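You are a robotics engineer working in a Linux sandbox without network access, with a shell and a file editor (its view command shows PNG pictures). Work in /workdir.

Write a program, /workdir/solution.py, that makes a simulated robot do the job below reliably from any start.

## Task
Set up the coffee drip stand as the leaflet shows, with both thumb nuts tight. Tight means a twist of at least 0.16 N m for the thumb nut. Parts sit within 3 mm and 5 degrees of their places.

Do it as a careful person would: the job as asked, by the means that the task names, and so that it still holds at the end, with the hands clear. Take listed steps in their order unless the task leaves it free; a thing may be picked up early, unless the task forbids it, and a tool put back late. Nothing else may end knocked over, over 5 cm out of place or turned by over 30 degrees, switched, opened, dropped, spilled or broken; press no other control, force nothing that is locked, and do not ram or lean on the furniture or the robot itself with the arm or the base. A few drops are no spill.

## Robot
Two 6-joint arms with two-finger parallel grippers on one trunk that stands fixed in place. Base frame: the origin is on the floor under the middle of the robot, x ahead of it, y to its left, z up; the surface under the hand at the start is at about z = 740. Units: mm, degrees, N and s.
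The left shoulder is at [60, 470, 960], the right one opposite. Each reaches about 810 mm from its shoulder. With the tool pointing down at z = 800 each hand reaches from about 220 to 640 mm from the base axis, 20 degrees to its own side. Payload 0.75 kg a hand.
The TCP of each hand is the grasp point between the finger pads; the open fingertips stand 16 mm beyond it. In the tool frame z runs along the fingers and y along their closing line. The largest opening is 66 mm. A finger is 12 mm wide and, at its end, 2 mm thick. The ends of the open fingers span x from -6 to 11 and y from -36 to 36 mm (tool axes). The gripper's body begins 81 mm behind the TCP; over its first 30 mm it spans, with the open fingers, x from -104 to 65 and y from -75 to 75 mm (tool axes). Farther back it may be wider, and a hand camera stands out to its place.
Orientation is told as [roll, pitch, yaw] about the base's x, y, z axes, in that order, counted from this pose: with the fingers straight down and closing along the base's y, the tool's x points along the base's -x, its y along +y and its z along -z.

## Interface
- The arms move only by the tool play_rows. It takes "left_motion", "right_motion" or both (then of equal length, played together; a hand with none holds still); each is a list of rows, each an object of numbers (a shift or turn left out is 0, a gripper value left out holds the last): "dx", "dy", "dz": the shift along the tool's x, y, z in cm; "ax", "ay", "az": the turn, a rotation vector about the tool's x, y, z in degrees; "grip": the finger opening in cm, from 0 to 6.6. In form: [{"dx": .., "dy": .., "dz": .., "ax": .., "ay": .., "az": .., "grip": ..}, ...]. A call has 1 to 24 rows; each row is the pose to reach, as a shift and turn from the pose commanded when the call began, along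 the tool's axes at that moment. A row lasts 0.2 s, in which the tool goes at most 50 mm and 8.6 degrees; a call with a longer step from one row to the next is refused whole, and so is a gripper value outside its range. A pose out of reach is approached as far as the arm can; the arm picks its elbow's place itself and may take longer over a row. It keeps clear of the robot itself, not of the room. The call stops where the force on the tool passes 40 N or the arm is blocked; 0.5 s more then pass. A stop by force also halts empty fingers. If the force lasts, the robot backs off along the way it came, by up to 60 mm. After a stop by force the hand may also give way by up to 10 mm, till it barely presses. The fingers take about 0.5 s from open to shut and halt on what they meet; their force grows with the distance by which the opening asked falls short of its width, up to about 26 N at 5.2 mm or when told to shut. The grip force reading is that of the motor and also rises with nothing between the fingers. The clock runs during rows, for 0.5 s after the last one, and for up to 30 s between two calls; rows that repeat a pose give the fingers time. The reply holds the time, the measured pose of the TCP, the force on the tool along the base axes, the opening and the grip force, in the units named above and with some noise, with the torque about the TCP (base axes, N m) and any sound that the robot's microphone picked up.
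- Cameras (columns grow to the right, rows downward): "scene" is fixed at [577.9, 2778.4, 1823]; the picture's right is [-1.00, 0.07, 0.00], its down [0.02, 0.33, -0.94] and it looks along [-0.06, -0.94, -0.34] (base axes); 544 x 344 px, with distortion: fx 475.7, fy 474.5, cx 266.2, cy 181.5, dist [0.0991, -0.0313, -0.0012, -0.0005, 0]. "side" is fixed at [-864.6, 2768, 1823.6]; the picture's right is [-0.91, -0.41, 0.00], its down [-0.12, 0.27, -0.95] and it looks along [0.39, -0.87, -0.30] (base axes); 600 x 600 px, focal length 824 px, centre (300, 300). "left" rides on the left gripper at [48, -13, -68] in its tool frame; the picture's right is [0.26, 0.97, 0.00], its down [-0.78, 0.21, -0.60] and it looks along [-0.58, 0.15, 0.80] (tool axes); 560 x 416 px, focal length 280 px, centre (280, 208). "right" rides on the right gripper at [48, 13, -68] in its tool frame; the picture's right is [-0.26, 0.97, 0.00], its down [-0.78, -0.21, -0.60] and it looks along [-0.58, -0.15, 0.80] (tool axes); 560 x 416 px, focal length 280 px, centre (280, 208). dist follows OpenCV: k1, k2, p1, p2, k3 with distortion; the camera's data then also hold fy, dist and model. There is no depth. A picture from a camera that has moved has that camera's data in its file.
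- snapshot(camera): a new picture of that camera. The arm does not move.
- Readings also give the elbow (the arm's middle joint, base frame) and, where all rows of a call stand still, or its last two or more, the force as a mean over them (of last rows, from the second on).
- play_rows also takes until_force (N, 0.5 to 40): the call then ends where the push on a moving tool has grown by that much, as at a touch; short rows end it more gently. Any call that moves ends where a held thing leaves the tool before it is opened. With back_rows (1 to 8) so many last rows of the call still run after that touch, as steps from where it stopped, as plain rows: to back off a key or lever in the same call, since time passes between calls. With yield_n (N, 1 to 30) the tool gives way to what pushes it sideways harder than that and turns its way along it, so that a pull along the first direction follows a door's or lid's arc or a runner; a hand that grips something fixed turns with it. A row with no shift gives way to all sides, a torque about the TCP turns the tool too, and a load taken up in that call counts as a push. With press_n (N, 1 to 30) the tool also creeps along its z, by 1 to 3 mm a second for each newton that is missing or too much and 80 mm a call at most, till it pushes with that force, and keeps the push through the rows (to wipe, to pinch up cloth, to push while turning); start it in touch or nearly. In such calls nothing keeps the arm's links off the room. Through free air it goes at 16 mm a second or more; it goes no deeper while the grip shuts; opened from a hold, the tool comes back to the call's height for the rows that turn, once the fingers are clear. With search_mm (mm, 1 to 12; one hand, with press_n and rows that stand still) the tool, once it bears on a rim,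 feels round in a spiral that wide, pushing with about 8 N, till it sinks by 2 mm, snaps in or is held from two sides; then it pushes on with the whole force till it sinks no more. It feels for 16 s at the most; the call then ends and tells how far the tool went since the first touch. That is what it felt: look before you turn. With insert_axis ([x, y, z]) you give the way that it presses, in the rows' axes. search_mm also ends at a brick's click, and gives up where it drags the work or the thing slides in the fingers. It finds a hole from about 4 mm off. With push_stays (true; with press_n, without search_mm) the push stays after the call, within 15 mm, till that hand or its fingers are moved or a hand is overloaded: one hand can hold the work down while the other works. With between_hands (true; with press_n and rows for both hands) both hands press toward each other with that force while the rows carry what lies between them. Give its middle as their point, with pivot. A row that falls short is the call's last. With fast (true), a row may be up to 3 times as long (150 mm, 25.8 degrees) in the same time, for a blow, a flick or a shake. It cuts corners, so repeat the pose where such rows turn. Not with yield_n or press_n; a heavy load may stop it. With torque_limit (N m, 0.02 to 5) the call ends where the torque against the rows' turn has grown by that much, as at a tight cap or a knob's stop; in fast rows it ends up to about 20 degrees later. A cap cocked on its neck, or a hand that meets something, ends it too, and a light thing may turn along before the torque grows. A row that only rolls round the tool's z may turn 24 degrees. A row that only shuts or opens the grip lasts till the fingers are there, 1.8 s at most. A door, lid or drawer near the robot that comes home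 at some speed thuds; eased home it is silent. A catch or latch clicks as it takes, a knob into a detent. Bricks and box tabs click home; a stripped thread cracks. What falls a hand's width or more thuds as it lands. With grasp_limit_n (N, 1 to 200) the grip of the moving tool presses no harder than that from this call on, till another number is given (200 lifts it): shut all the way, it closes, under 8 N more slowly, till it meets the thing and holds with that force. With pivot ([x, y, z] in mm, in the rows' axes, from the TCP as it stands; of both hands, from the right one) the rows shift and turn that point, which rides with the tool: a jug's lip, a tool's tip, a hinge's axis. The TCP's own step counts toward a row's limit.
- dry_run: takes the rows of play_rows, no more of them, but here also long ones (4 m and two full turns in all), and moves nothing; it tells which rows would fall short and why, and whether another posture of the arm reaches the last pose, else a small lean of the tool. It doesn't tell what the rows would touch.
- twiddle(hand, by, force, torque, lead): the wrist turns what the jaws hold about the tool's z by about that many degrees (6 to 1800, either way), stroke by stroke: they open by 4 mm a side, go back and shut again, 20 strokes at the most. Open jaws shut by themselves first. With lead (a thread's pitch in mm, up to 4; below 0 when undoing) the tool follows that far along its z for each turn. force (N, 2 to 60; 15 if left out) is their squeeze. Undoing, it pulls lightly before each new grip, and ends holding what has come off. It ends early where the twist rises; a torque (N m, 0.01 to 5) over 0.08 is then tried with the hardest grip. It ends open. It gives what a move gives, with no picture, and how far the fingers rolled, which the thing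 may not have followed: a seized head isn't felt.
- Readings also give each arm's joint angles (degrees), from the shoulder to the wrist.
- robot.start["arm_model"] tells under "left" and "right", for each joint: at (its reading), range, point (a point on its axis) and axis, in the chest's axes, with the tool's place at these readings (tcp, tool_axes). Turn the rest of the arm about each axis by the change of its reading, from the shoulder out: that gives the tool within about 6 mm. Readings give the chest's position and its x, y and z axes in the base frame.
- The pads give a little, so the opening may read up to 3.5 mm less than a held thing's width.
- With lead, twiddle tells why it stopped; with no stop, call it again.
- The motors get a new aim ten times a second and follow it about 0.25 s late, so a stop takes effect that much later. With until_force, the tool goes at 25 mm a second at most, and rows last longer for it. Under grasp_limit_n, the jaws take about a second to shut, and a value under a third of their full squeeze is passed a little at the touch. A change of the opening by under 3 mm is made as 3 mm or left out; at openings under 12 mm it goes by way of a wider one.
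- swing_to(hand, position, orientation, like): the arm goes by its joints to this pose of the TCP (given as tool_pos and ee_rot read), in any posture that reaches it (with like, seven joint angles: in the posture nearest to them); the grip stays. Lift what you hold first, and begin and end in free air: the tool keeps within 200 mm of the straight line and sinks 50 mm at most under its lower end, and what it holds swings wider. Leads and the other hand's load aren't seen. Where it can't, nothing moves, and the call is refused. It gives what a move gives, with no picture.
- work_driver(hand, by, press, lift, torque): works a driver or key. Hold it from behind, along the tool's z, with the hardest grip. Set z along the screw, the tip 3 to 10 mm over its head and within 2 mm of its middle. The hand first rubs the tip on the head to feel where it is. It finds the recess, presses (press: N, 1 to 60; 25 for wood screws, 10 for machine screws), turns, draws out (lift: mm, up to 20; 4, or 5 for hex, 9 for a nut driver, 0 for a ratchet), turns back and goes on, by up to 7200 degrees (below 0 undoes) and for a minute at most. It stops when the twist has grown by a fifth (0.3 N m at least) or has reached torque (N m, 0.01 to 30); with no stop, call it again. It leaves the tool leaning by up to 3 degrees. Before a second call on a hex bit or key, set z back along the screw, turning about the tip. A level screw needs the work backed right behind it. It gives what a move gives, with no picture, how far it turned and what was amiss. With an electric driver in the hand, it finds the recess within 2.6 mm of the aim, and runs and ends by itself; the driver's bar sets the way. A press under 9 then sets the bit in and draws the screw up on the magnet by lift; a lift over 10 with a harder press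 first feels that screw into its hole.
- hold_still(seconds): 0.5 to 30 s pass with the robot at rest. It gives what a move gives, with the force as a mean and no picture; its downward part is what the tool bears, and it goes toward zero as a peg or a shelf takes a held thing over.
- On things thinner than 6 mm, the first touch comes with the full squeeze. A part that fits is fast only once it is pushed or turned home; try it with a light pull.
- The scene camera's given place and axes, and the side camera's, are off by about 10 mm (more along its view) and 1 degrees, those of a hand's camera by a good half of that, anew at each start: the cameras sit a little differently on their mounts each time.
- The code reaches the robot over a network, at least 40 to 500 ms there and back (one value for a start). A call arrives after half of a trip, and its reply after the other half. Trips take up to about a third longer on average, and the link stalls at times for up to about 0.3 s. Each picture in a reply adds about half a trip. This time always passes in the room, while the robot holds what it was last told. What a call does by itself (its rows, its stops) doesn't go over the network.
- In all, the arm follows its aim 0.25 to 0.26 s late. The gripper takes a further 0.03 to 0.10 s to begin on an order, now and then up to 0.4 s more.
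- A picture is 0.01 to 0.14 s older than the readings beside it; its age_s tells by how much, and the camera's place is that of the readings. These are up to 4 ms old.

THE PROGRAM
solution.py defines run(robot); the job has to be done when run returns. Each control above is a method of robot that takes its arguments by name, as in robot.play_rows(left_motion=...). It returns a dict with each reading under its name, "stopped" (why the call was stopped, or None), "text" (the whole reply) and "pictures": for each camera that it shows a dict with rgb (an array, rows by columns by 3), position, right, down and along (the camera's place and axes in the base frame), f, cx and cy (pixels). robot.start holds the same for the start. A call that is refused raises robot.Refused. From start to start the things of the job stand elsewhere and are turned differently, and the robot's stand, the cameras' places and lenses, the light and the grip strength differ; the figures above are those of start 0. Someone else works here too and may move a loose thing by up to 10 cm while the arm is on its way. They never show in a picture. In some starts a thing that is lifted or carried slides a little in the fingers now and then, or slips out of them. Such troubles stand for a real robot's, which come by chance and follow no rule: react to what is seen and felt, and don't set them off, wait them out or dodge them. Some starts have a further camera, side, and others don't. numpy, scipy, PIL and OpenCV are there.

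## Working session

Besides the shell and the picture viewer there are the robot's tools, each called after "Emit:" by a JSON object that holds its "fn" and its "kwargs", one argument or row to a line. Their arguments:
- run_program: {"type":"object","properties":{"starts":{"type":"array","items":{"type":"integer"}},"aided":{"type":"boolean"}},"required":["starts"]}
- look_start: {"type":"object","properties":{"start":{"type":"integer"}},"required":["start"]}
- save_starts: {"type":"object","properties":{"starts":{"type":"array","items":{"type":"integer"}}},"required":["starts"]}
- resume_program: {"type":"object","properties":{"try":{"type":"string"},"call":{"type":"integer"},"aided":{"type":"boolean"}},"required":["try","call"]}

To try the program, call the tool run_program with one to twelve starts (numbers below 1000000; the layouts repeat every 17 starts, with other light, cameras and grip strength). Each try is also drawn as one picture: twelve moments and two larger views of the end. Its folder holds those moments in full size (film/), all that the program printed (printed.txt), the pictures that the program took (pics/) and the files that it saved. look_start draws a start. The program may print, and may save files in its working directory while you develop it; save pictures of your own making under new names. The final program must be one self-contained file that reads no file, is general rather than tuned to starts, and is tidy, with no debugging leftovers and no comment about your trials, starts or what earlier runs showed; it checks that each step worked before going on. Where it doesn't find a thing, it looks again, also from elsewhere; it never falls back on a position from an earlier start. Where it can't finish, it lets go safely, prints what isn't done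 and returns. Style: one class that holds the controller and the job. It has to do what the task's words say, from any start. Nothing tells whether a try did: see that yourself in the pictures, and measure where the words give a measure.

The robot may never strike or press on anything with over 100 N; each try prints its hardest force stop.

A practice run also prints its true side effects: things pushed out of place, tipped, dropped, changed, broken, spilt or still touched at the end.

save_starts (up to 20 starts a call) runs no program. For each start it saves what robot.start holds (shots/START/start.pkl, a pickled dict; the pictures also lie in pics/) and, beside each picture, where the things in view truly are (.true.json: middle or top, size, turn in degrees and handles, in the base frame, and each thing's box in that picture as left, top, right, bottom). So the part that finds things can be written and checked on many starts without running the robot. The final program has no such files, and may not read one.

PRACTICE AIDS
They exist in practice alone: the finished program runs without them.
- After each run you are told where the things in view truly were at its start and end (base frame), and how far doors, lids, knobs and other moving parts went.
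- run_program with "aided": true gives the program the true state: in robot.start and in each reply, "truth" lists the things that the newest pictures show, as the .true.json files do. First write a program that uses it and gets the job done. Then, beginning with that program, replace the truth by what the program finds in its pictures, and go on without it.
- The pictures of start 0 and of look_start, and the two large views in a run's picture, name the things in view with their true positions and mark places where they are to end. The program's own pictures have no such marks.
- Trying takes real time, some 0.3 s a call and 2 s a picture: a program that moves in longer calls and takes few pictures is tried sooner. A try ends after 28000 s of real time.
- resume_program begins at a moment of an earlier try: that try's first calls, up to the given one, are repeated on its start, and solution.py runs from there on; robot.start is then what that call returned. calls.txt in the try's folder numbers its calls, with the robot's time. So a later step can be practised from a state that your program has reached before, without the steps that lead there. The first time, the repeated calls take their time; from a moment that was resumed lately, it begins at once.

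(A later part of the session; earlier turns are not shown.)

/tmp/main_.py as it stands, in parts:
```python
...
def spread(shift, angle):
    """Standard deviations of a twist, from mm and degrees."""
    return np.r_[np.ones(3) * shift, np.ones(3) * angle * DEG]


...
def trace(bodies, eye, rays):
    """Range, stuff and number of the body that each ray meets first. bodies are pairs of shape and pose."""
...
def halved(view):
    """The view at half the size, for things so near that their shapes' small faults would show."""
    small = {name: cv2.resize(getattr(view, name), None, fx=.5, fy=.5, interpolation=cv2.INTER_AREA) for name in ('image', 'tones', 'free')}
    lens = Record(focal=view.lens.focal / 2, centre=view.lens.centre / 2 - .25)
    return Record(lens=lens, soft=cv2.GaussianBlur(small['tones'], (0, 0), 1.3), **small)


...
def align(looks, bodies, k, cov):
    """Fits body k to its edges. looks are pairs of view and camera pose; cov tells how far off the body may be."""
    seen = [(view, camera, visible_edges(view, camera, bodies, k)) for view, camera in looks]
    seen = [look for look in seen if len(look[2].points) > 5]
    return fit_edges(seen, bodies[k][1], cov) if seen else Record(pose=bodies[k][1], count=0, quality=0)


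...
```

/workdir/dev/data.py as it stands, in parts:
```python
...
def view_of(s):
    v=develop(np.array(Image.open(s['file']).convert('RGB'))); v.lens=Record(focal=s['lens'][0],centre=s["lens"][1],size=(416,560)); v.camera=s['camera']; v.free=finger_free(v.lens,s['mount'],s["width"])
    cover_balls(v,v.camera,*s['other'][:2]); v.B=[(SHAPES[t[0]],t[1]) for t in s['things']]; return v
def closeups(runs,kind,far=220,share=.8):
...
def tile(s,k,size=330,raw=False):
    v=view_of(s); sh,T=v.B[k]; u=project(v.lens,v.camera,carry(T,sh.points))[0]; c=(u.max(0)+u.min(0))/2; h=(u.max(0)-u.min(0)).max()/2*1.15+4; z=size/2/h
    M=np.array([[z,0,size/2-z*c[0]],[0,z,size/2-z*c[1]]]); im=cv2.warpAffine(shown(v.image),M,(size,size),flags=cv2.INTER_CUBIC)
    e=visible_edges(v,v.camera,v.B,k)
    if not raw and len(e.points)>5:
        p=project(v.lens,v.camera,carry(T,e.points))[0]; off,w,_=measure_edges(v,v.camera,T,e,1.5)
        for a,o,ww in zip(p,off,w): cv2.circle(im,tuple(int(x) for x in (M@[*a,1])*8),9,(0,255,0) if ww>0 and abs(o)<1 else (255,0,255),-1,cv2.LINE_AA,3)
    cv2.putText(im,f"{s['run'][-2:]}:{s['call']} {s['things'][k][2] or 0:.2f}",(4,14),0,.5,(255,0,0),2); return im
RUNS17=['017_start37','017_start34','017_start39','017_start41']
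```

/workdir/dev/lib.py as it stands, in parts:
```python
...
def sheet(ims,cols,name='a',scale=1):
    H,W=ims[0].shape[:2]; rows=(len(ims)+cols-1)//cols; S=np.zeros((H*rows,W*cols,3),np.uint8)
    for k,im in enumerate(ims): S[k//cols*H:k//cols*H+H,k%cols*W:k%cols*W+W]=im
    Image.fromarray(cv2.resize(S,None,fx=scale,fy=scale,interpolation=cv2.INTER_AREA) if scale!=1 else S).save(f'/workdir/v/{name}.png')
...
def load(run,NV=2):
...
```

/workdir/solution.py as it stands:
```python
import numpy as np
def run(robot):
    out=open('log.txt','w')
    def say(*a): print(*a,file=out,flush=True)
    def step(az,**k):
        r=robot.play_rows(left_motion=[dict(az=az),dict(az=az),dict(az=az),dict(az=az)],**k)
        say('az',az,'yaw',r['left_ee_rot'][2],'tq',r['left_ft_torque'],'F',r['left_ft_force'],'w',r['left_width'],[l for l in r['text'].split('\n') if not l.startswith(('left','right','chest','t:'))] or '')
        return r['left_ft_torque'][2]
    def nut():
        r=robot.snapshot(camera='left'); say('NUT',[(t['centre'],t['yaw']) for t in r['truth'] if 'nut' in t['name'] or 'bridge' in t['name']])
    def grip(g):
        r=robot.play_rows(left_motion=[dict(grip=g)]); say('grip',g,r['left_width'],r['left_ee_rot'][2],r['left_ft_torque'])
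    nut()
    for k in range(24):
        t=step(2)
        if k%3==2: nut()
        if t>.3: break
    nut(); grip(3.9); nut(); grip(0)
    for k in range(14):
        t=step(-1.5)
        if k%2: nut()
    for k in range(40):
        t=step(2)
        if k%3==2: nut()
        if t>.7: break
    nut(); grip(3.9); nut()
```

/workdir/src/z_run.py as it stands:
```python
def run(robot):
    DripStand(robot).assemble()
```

```bash
cd /workdir && python3 - <<'EOF'
import pickle,glob
for s in (0,1,6):
    S=pickle.load(open(f'/workdir/shots/{s}/start.pkl','rb'))
    m=S['arm_model']['right']; J=m['joints'] if 'joints' in m else m
    print([ (j['at'],j['range']) for j in J] if isinstance(J,list) else m)
import numpy as np
for f in glob.glob('/workdir/runs/017*/trace.pkl'):
    R=pickle.load(open(f,'rb'))['raw']
    for a in('left','right'):
        q=np.array([r[2][a+'_joint angles'] for r in R if a+'_joint angles' in r[2]]); print(a,q.min(0),q.max(0))
EOF
```

```text
{'at': [61.33, 23.15, 0.0, 58.34, 0.1, 99.16, 61.12], 'range': [[-175.0, 175.0], [-104.0, 70.0], [0.0, 0.0], [2.0, 178.0], [-175.0, 175.0], [-105.0, 126.0], [-175.0, 175.0]], 'point': [[60.0, -470.0, -48.1], [60.0, -470.0, 0.0], [60.0, -470.0, 0.0], [142.8, -318.5, 252.4], [237.7, -144.9, 282.0], [285.2, -58.2, 296.9], [284.4, -59.1, 192.1]], 'axis': [[0.0, 0.0, 1.0], [-0.8774, 0.4797, 0.0], [0.0, 0.0, 0.0], [-0.8774, 0.4797, 0.0], [0.4744, 0.8678, 0.1481], [-0.8776, 0.4795, 0.0018], [-0.007, -0.0091, -0.9999]], 'slides': [False, False, False, False, False, False, False], 'tcp': [283.8, -60.0, 97.1], 'tool_axes': [[-1.0, -0.0031, 0.0062], [-0.0032, 1.0, -0.009], [-0.0062, -0.0091, -0.9999]]}
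{'at': [63.04, 33.71, 0.0, 43.69, 0.07, 103.46, 62.95], 'range': [[-175.0, 175.0], [-104.0, 70.0], [0.0, 0.0], [2.0, 178.0], [-175.0, 175.0], [-105.0, 126.0], [-175.0, 175.0]], 'point': [[60.0, -470.0, -48.1], [60.0, -470.0, 0.0], [60.0, -470.0, 0.0], [158.0, -277.4, 216.5], [246.5, -103.5, 260.1], [290.7, -16.5, 281.9], [289.9, -17.8, 177.2]], 'axis': [[0.0, 0.0, 1.0], [-0.8913, 0.4534, 0.0], [0.0, 0.0, 0.0], [-0.8913, 0.4534, 0.0], [0.4425, 0.8698, 0.2181], [-0.8914, 0.4532, 0.0011], [-0.0078, -0.0129, -0.9999]], 'slides': [False, False, False, False, False, False, False], 'tcp': [289.2, -19.1, 82.2], 'tool_axes': [[-1.0, -0.001, 0.007], [-0.0011, 0.9999, -0.0129], [-0.007, -0.0129, -0.9999]]}
{'at': [51.66, 15.97, 0.0, 69.65, 0.12, 94.93, 51.49], 'range': [[-175.0, 175.0], [-104.0, 70.0], [0.0, 0.0], [2.0, 178.0], [-175.0, 175.0], [-105.0, 126.0], [-175.0, 175.0]], 'point': [[60.0, -470.0, -48.1], [60.0, -470.0, 0.0], [60.0, -470.0, 0.0], [146.7, -360.3, 272.0], [270.4, -203.9, 287.3], [332.3, -125.7, 294.9], [331.5, -126.4, 190.2]], 'axis': [[0.0, 0.0, 1.0], [-0.7843, 0.6204, 0.0], [0.0, 0.0, 0.0], [-0.7843, 0.6204, 0.0], [0.6186, 0.782, 0.0763], [-0.7844, 0.6202, 0.0021], [-0.0077, -0.0063, -1.0]], 'slides': [False, False, False, False, False, False, False], 'tcp': [330.8, -127.0, 95.2], 'tool_axes': [[-1.0, -0.0022, 0.0069], [-0.0023, 1.0, -0.0063], [-0.0069, -0.0063, -1.0]]}
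left [   3.8  -21.9    0.    30.3  -62.6   31.1 -119. ] [ 71.9  62.8   0.  134.7  56.4  98.9 131.6]
right [ -14.   -21.4    0.    28.2  -62.5   27.2 -116.9] [ 80.2  65.4   0.  140.9  62.5  98.9 116.3]
left [  -4.4  -23.3    0.    36.9  -65.7   29.1 -118.9] [ 80.9  61.9   0.  141.   56.   99.  113.1]
right [   3.   -21.4    0.    28.2  -62.    27.5 -103.7] [ 80.4  67.3   0.  111.8  54.   99.4 101.2]
left [   7.3  -21.8    0.    36.6  -48.9   33.5 -111.7] [ 73.3  62.1   0.  130.1  62.3  99.1 146.2]
right [  10.6  -21.5    0.    36.5  -68.4   31.3 -116.9] [ 74.6  62.2   0.  115.7  69.   99.1 112.3]
left [ -19.6  -21.5    0.    39.9  -66.3   33.4 -135.6] [ 83.4  57.4   0.  136.1  52.6  99.  140.3]
right [ 10.6 -21.4   0.   36.3 -60.1  30.6 -92.1] [ 74.6  60.6   0.  113.1  44.7  98.9  84.7]
```

```bash
cd /workdir && python3 - <<'EOF'
import pickle,glob,numpy as np
np.set_printoptions(precision=2,suppress=True,linewidth=200)
for f in sorted(glob.glob('/workdir/runs/017*/before_end.pkl')):
    d=pickle.load(open(f,'rb'))
    for a in d['arms']: e=a['errors']; print(f[20:27],a['name'][0],np.degrees(e[:6]),np.degrees(e[6:12]),e[12:15],np.degrees(e[15:18]),np.degrees(a['play']))
    print('   base',d['things'][0]['pose'][:3,3],d['board'][:3,3])
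EOF
python3 dev/show.py 017_start39 163 166 170 208 -n 2 -raw
```

```text
art34/b l [ 0.03  0.33 -0.33  0.42 -1.48  0.55] [ 0.   -0.04 -0.04  0.07 -0.06  0.  ] [ 0.81 -0.13 -0.45] [ 0.18  0.11 -0.02] [0.17 1.07 0.38 0.09 0.29 0.34]
art34/b r [-0.15  0.23 -0.3  -0.58 -0.64 -4.17] [ 0.   -0.01  0.05 -0.03 -0.05  0.  ] [ 0.47 -0.06 -0.03] [-0.09 -0.03 -0.07] [0.19 1.3  0.59 0.31 0.16 0.21]
   base [465.76  12.9  747.82] [466.8   14.96 748.01]
art37/b l [-0.92  0.49 -0.5   1.37  0.15  1.62] [ 0.   -0.04  0.01 -0.1  -0.08  0.  ] [ 0.68  0.01 -0.22] [ 0.25  0.05 -0.04] [0.15 1.12 0.54 0.1  0.3  0.26]
art37/b r [ 0.67  0.45 -0.42 -0.86 -1.62 -2.51] [ 0.   -0.02 -0.01  0.26  0.11  0.  ] [ 0.66 -0.5  -0.16] [-0.19 -0.13 -0.05] [0.09 0.95 0.45 0.22 0.39 0.23]
   base [465.42  17.59 747.78] [466.56  17.87 748.03]
art39/b l [ 0.39  0.16  0.04 -1.95  2.07 -2.41] [ 0.    0.01 -0.03 -0.08 -0.13  0.  ] [ 0.83 -0.21 -0.79] [-0.04 -0.05  0.06] [0.   1.06 0.49 0.16 0.34 0.37]
art39/b r [ 0.49  0.17 -0.28 -0.77  1.15  1.97] [ 0.   -0.01  0.04  0.11 -0.18  0.  ] [0.69 0.21 0.3 ] [-0.03 -0.03  0.03] [0.19 1.26 0.18 0.15 0.1  0.17]
   base [504.9  -32.94 747.57] [506.02 -33.03 748.  ]
art41/b l [ 1.55  0.11  0.13 -1.89 -1.86 -1.72] [ 0.   -0.   -0.09  0.03 -0.19  0.  ] [ 0.39 -0.4   0.38] [0.02 0.17 0.05] [0.06 1.1  0.52 0.23 0.18 0.2 ]
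art41/b r [ 0.78 -0.    0.26 -4.37  1.4  -1.27] [ 0.    0.02 -0.03  0.09  0.05  0.  ] [0.4  0.13 0.34] [ 0.1   0.15 -0.01] [0.12 1.13 0.53 0.18 0.19 0.3 ]
   base [509.78 -42.41 747.67] [510.98 -42.35 748.02]
```

View /workdir/v/a.png

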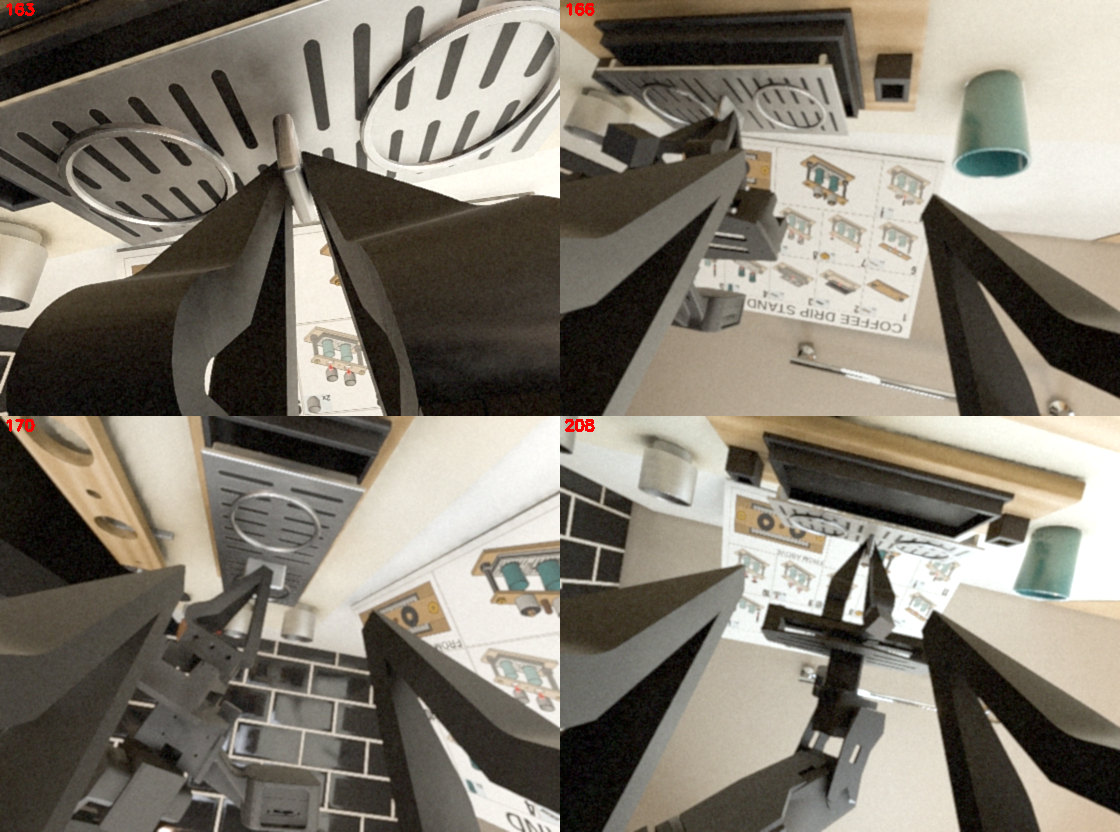

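```bash
cd /workdir && cat > dev/tiles2.py <<'EOF'
exec(open('/workdir/dev/data.py').read())
kinds,far,n=sys.argv[1],float(sys.argv[2]),int(sys.argv[3]); runs=sys.argv[4:] or RUNS17; ims=[]
for kd in kinds.split(','):
    C=closeups(runs,kd,far,.6); rng=np.random.default_rng(1); R=[]
    for i in rng.permutation(len(C))[:70]:
        s,k,d,q=C[i]; v=view_of(s); f=align([(halved(v) if d<125 else v,v.camera)],v.B,k,np.diag(spread(1.2,1)**2))
        if f.count>12: s['things'][k]=(kd,f.pose,f.quality); R.append((f.quality,s,k))
    R.sort(key=lambda r:r[0]); print(kd,len(R),np.percentile([r[0] for r in R],[5,25,50,90]))
    ims+=[tile(s,k) for q,s,k in R[:3*n:3]]
if n: sheet(ims,5)
EOF
python3 dev/tiles2.py beaker,cup 260 5
```

```text
beaker 70 [0.36 0.51 0.62 0.74]
cup 70 [0.21 0.42 0.51 0.62]
```

View /workdir/v/a.png

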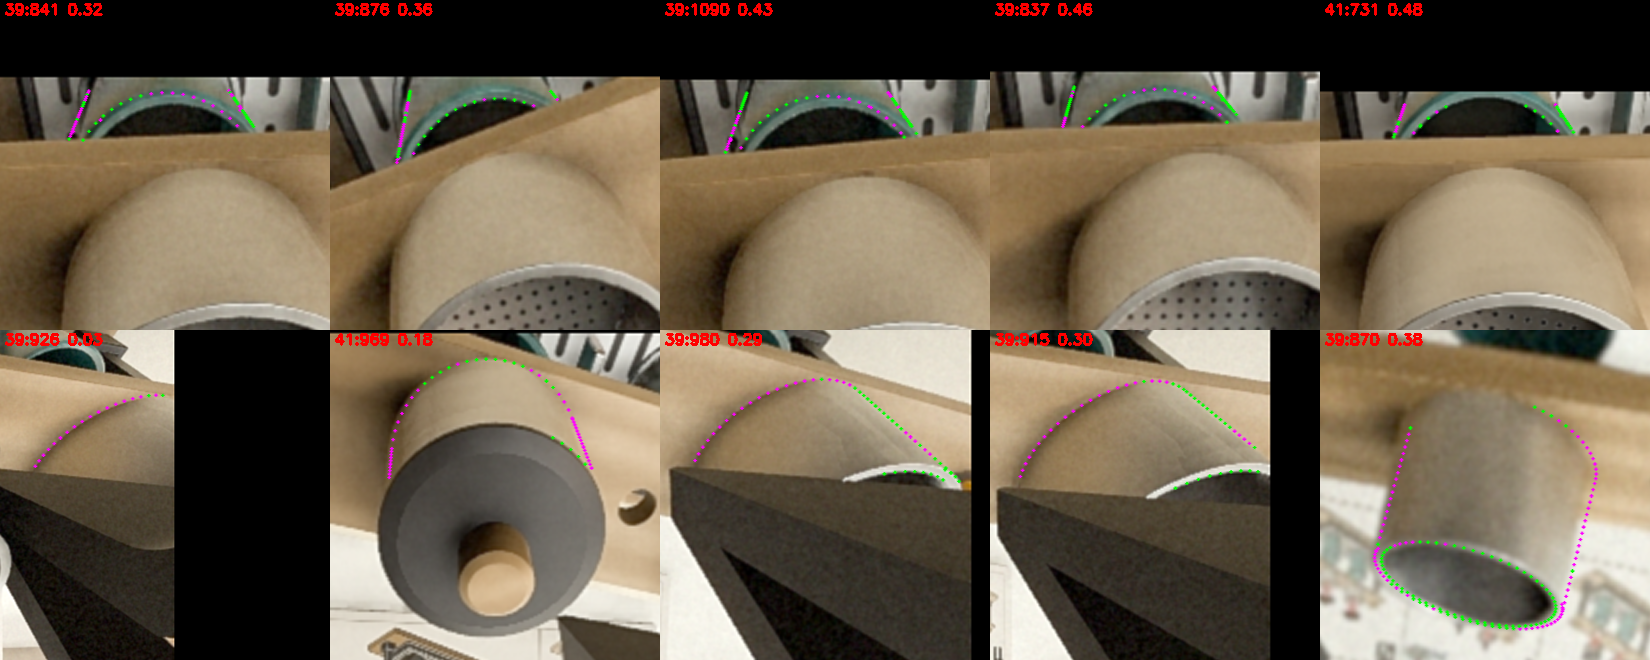

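```bash
cd /workdir && cat build.sh && wc -l src/*.py dev/*.py && nproc && free -g
```

```text
#!/bin/bash
# usage: build.sh [hook files...]
cd /workdir; cat src/[a-y]_*.py > solution.py
if [ $# -eq 0 ]; then cat src/z_run.py >> solution.py; else for f in "$@"; do cat $f >> solution.py; done; fi
python3 -c "import ast;ast.parse(open('/workdir/solution.py').read())" && wc -l solution.py
   172 src/a_geometry.py
   155 src/b_shapes.py
   229 src/c_pictures.py
    78 src/d_finding.py
   159 src/e_consts.py
    25 src/f_class.py
   170 src/g_filter.py
    79 src/h_motion.py
   129 src/i_survey.py
    69 src/j_planning.py
   118 src/k_seats.py
   258 src/l_handling.py
     2 src/z_run.py
    87 dev/ba.py
    28 dev/data.py
    46 dev/dims.py
    14 dev/ed.py
    15 dev/ex1.py
    29 dev/ex2.py
    23 dev/ex3.py
    21 dev/ex4.py
    36 dev/exlib.py
    66 dev/fing.py
     1 dev/flag.py
    27 dev/fric.py
     5 dev/full.py
    38 dev/hook1.py
    14 dev/hook2.py
    13 dev/hook3.py
    20 dev/hook4.py
    26 dev/hook5.py
    34 dev/hook6.py
     7 dev/joints.py
    20 dev/kfit.py
    22 dev/kin0.py
    58 dev/lib.py
     7 dev/logged.py
    12 dev/plan_view.py
    12 dev/plot.py
    13 dev/refit.py
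    30 dev/shapes0.py
    19 dev/show.py
    10 dev/t1.py
    27 dev/t2.py
    23 dev/t3.py
    15 dev/t4.py
    13 dev/t5.py
    36 dev/t6.py
    11 dev/t7.py
    21 dev/t8.py
     7 dev/tiles.py
    10 dev/tiles2.py
    19 dev/tools.py
    88 dev/trace.py
     9 dev/tru.py
   112 dev/vis0.py
  2787 total
2
               total        used        free      shared  buff/cache   available
Mem:               3           0           3           0           0           3
Swap:              0           0           0
```

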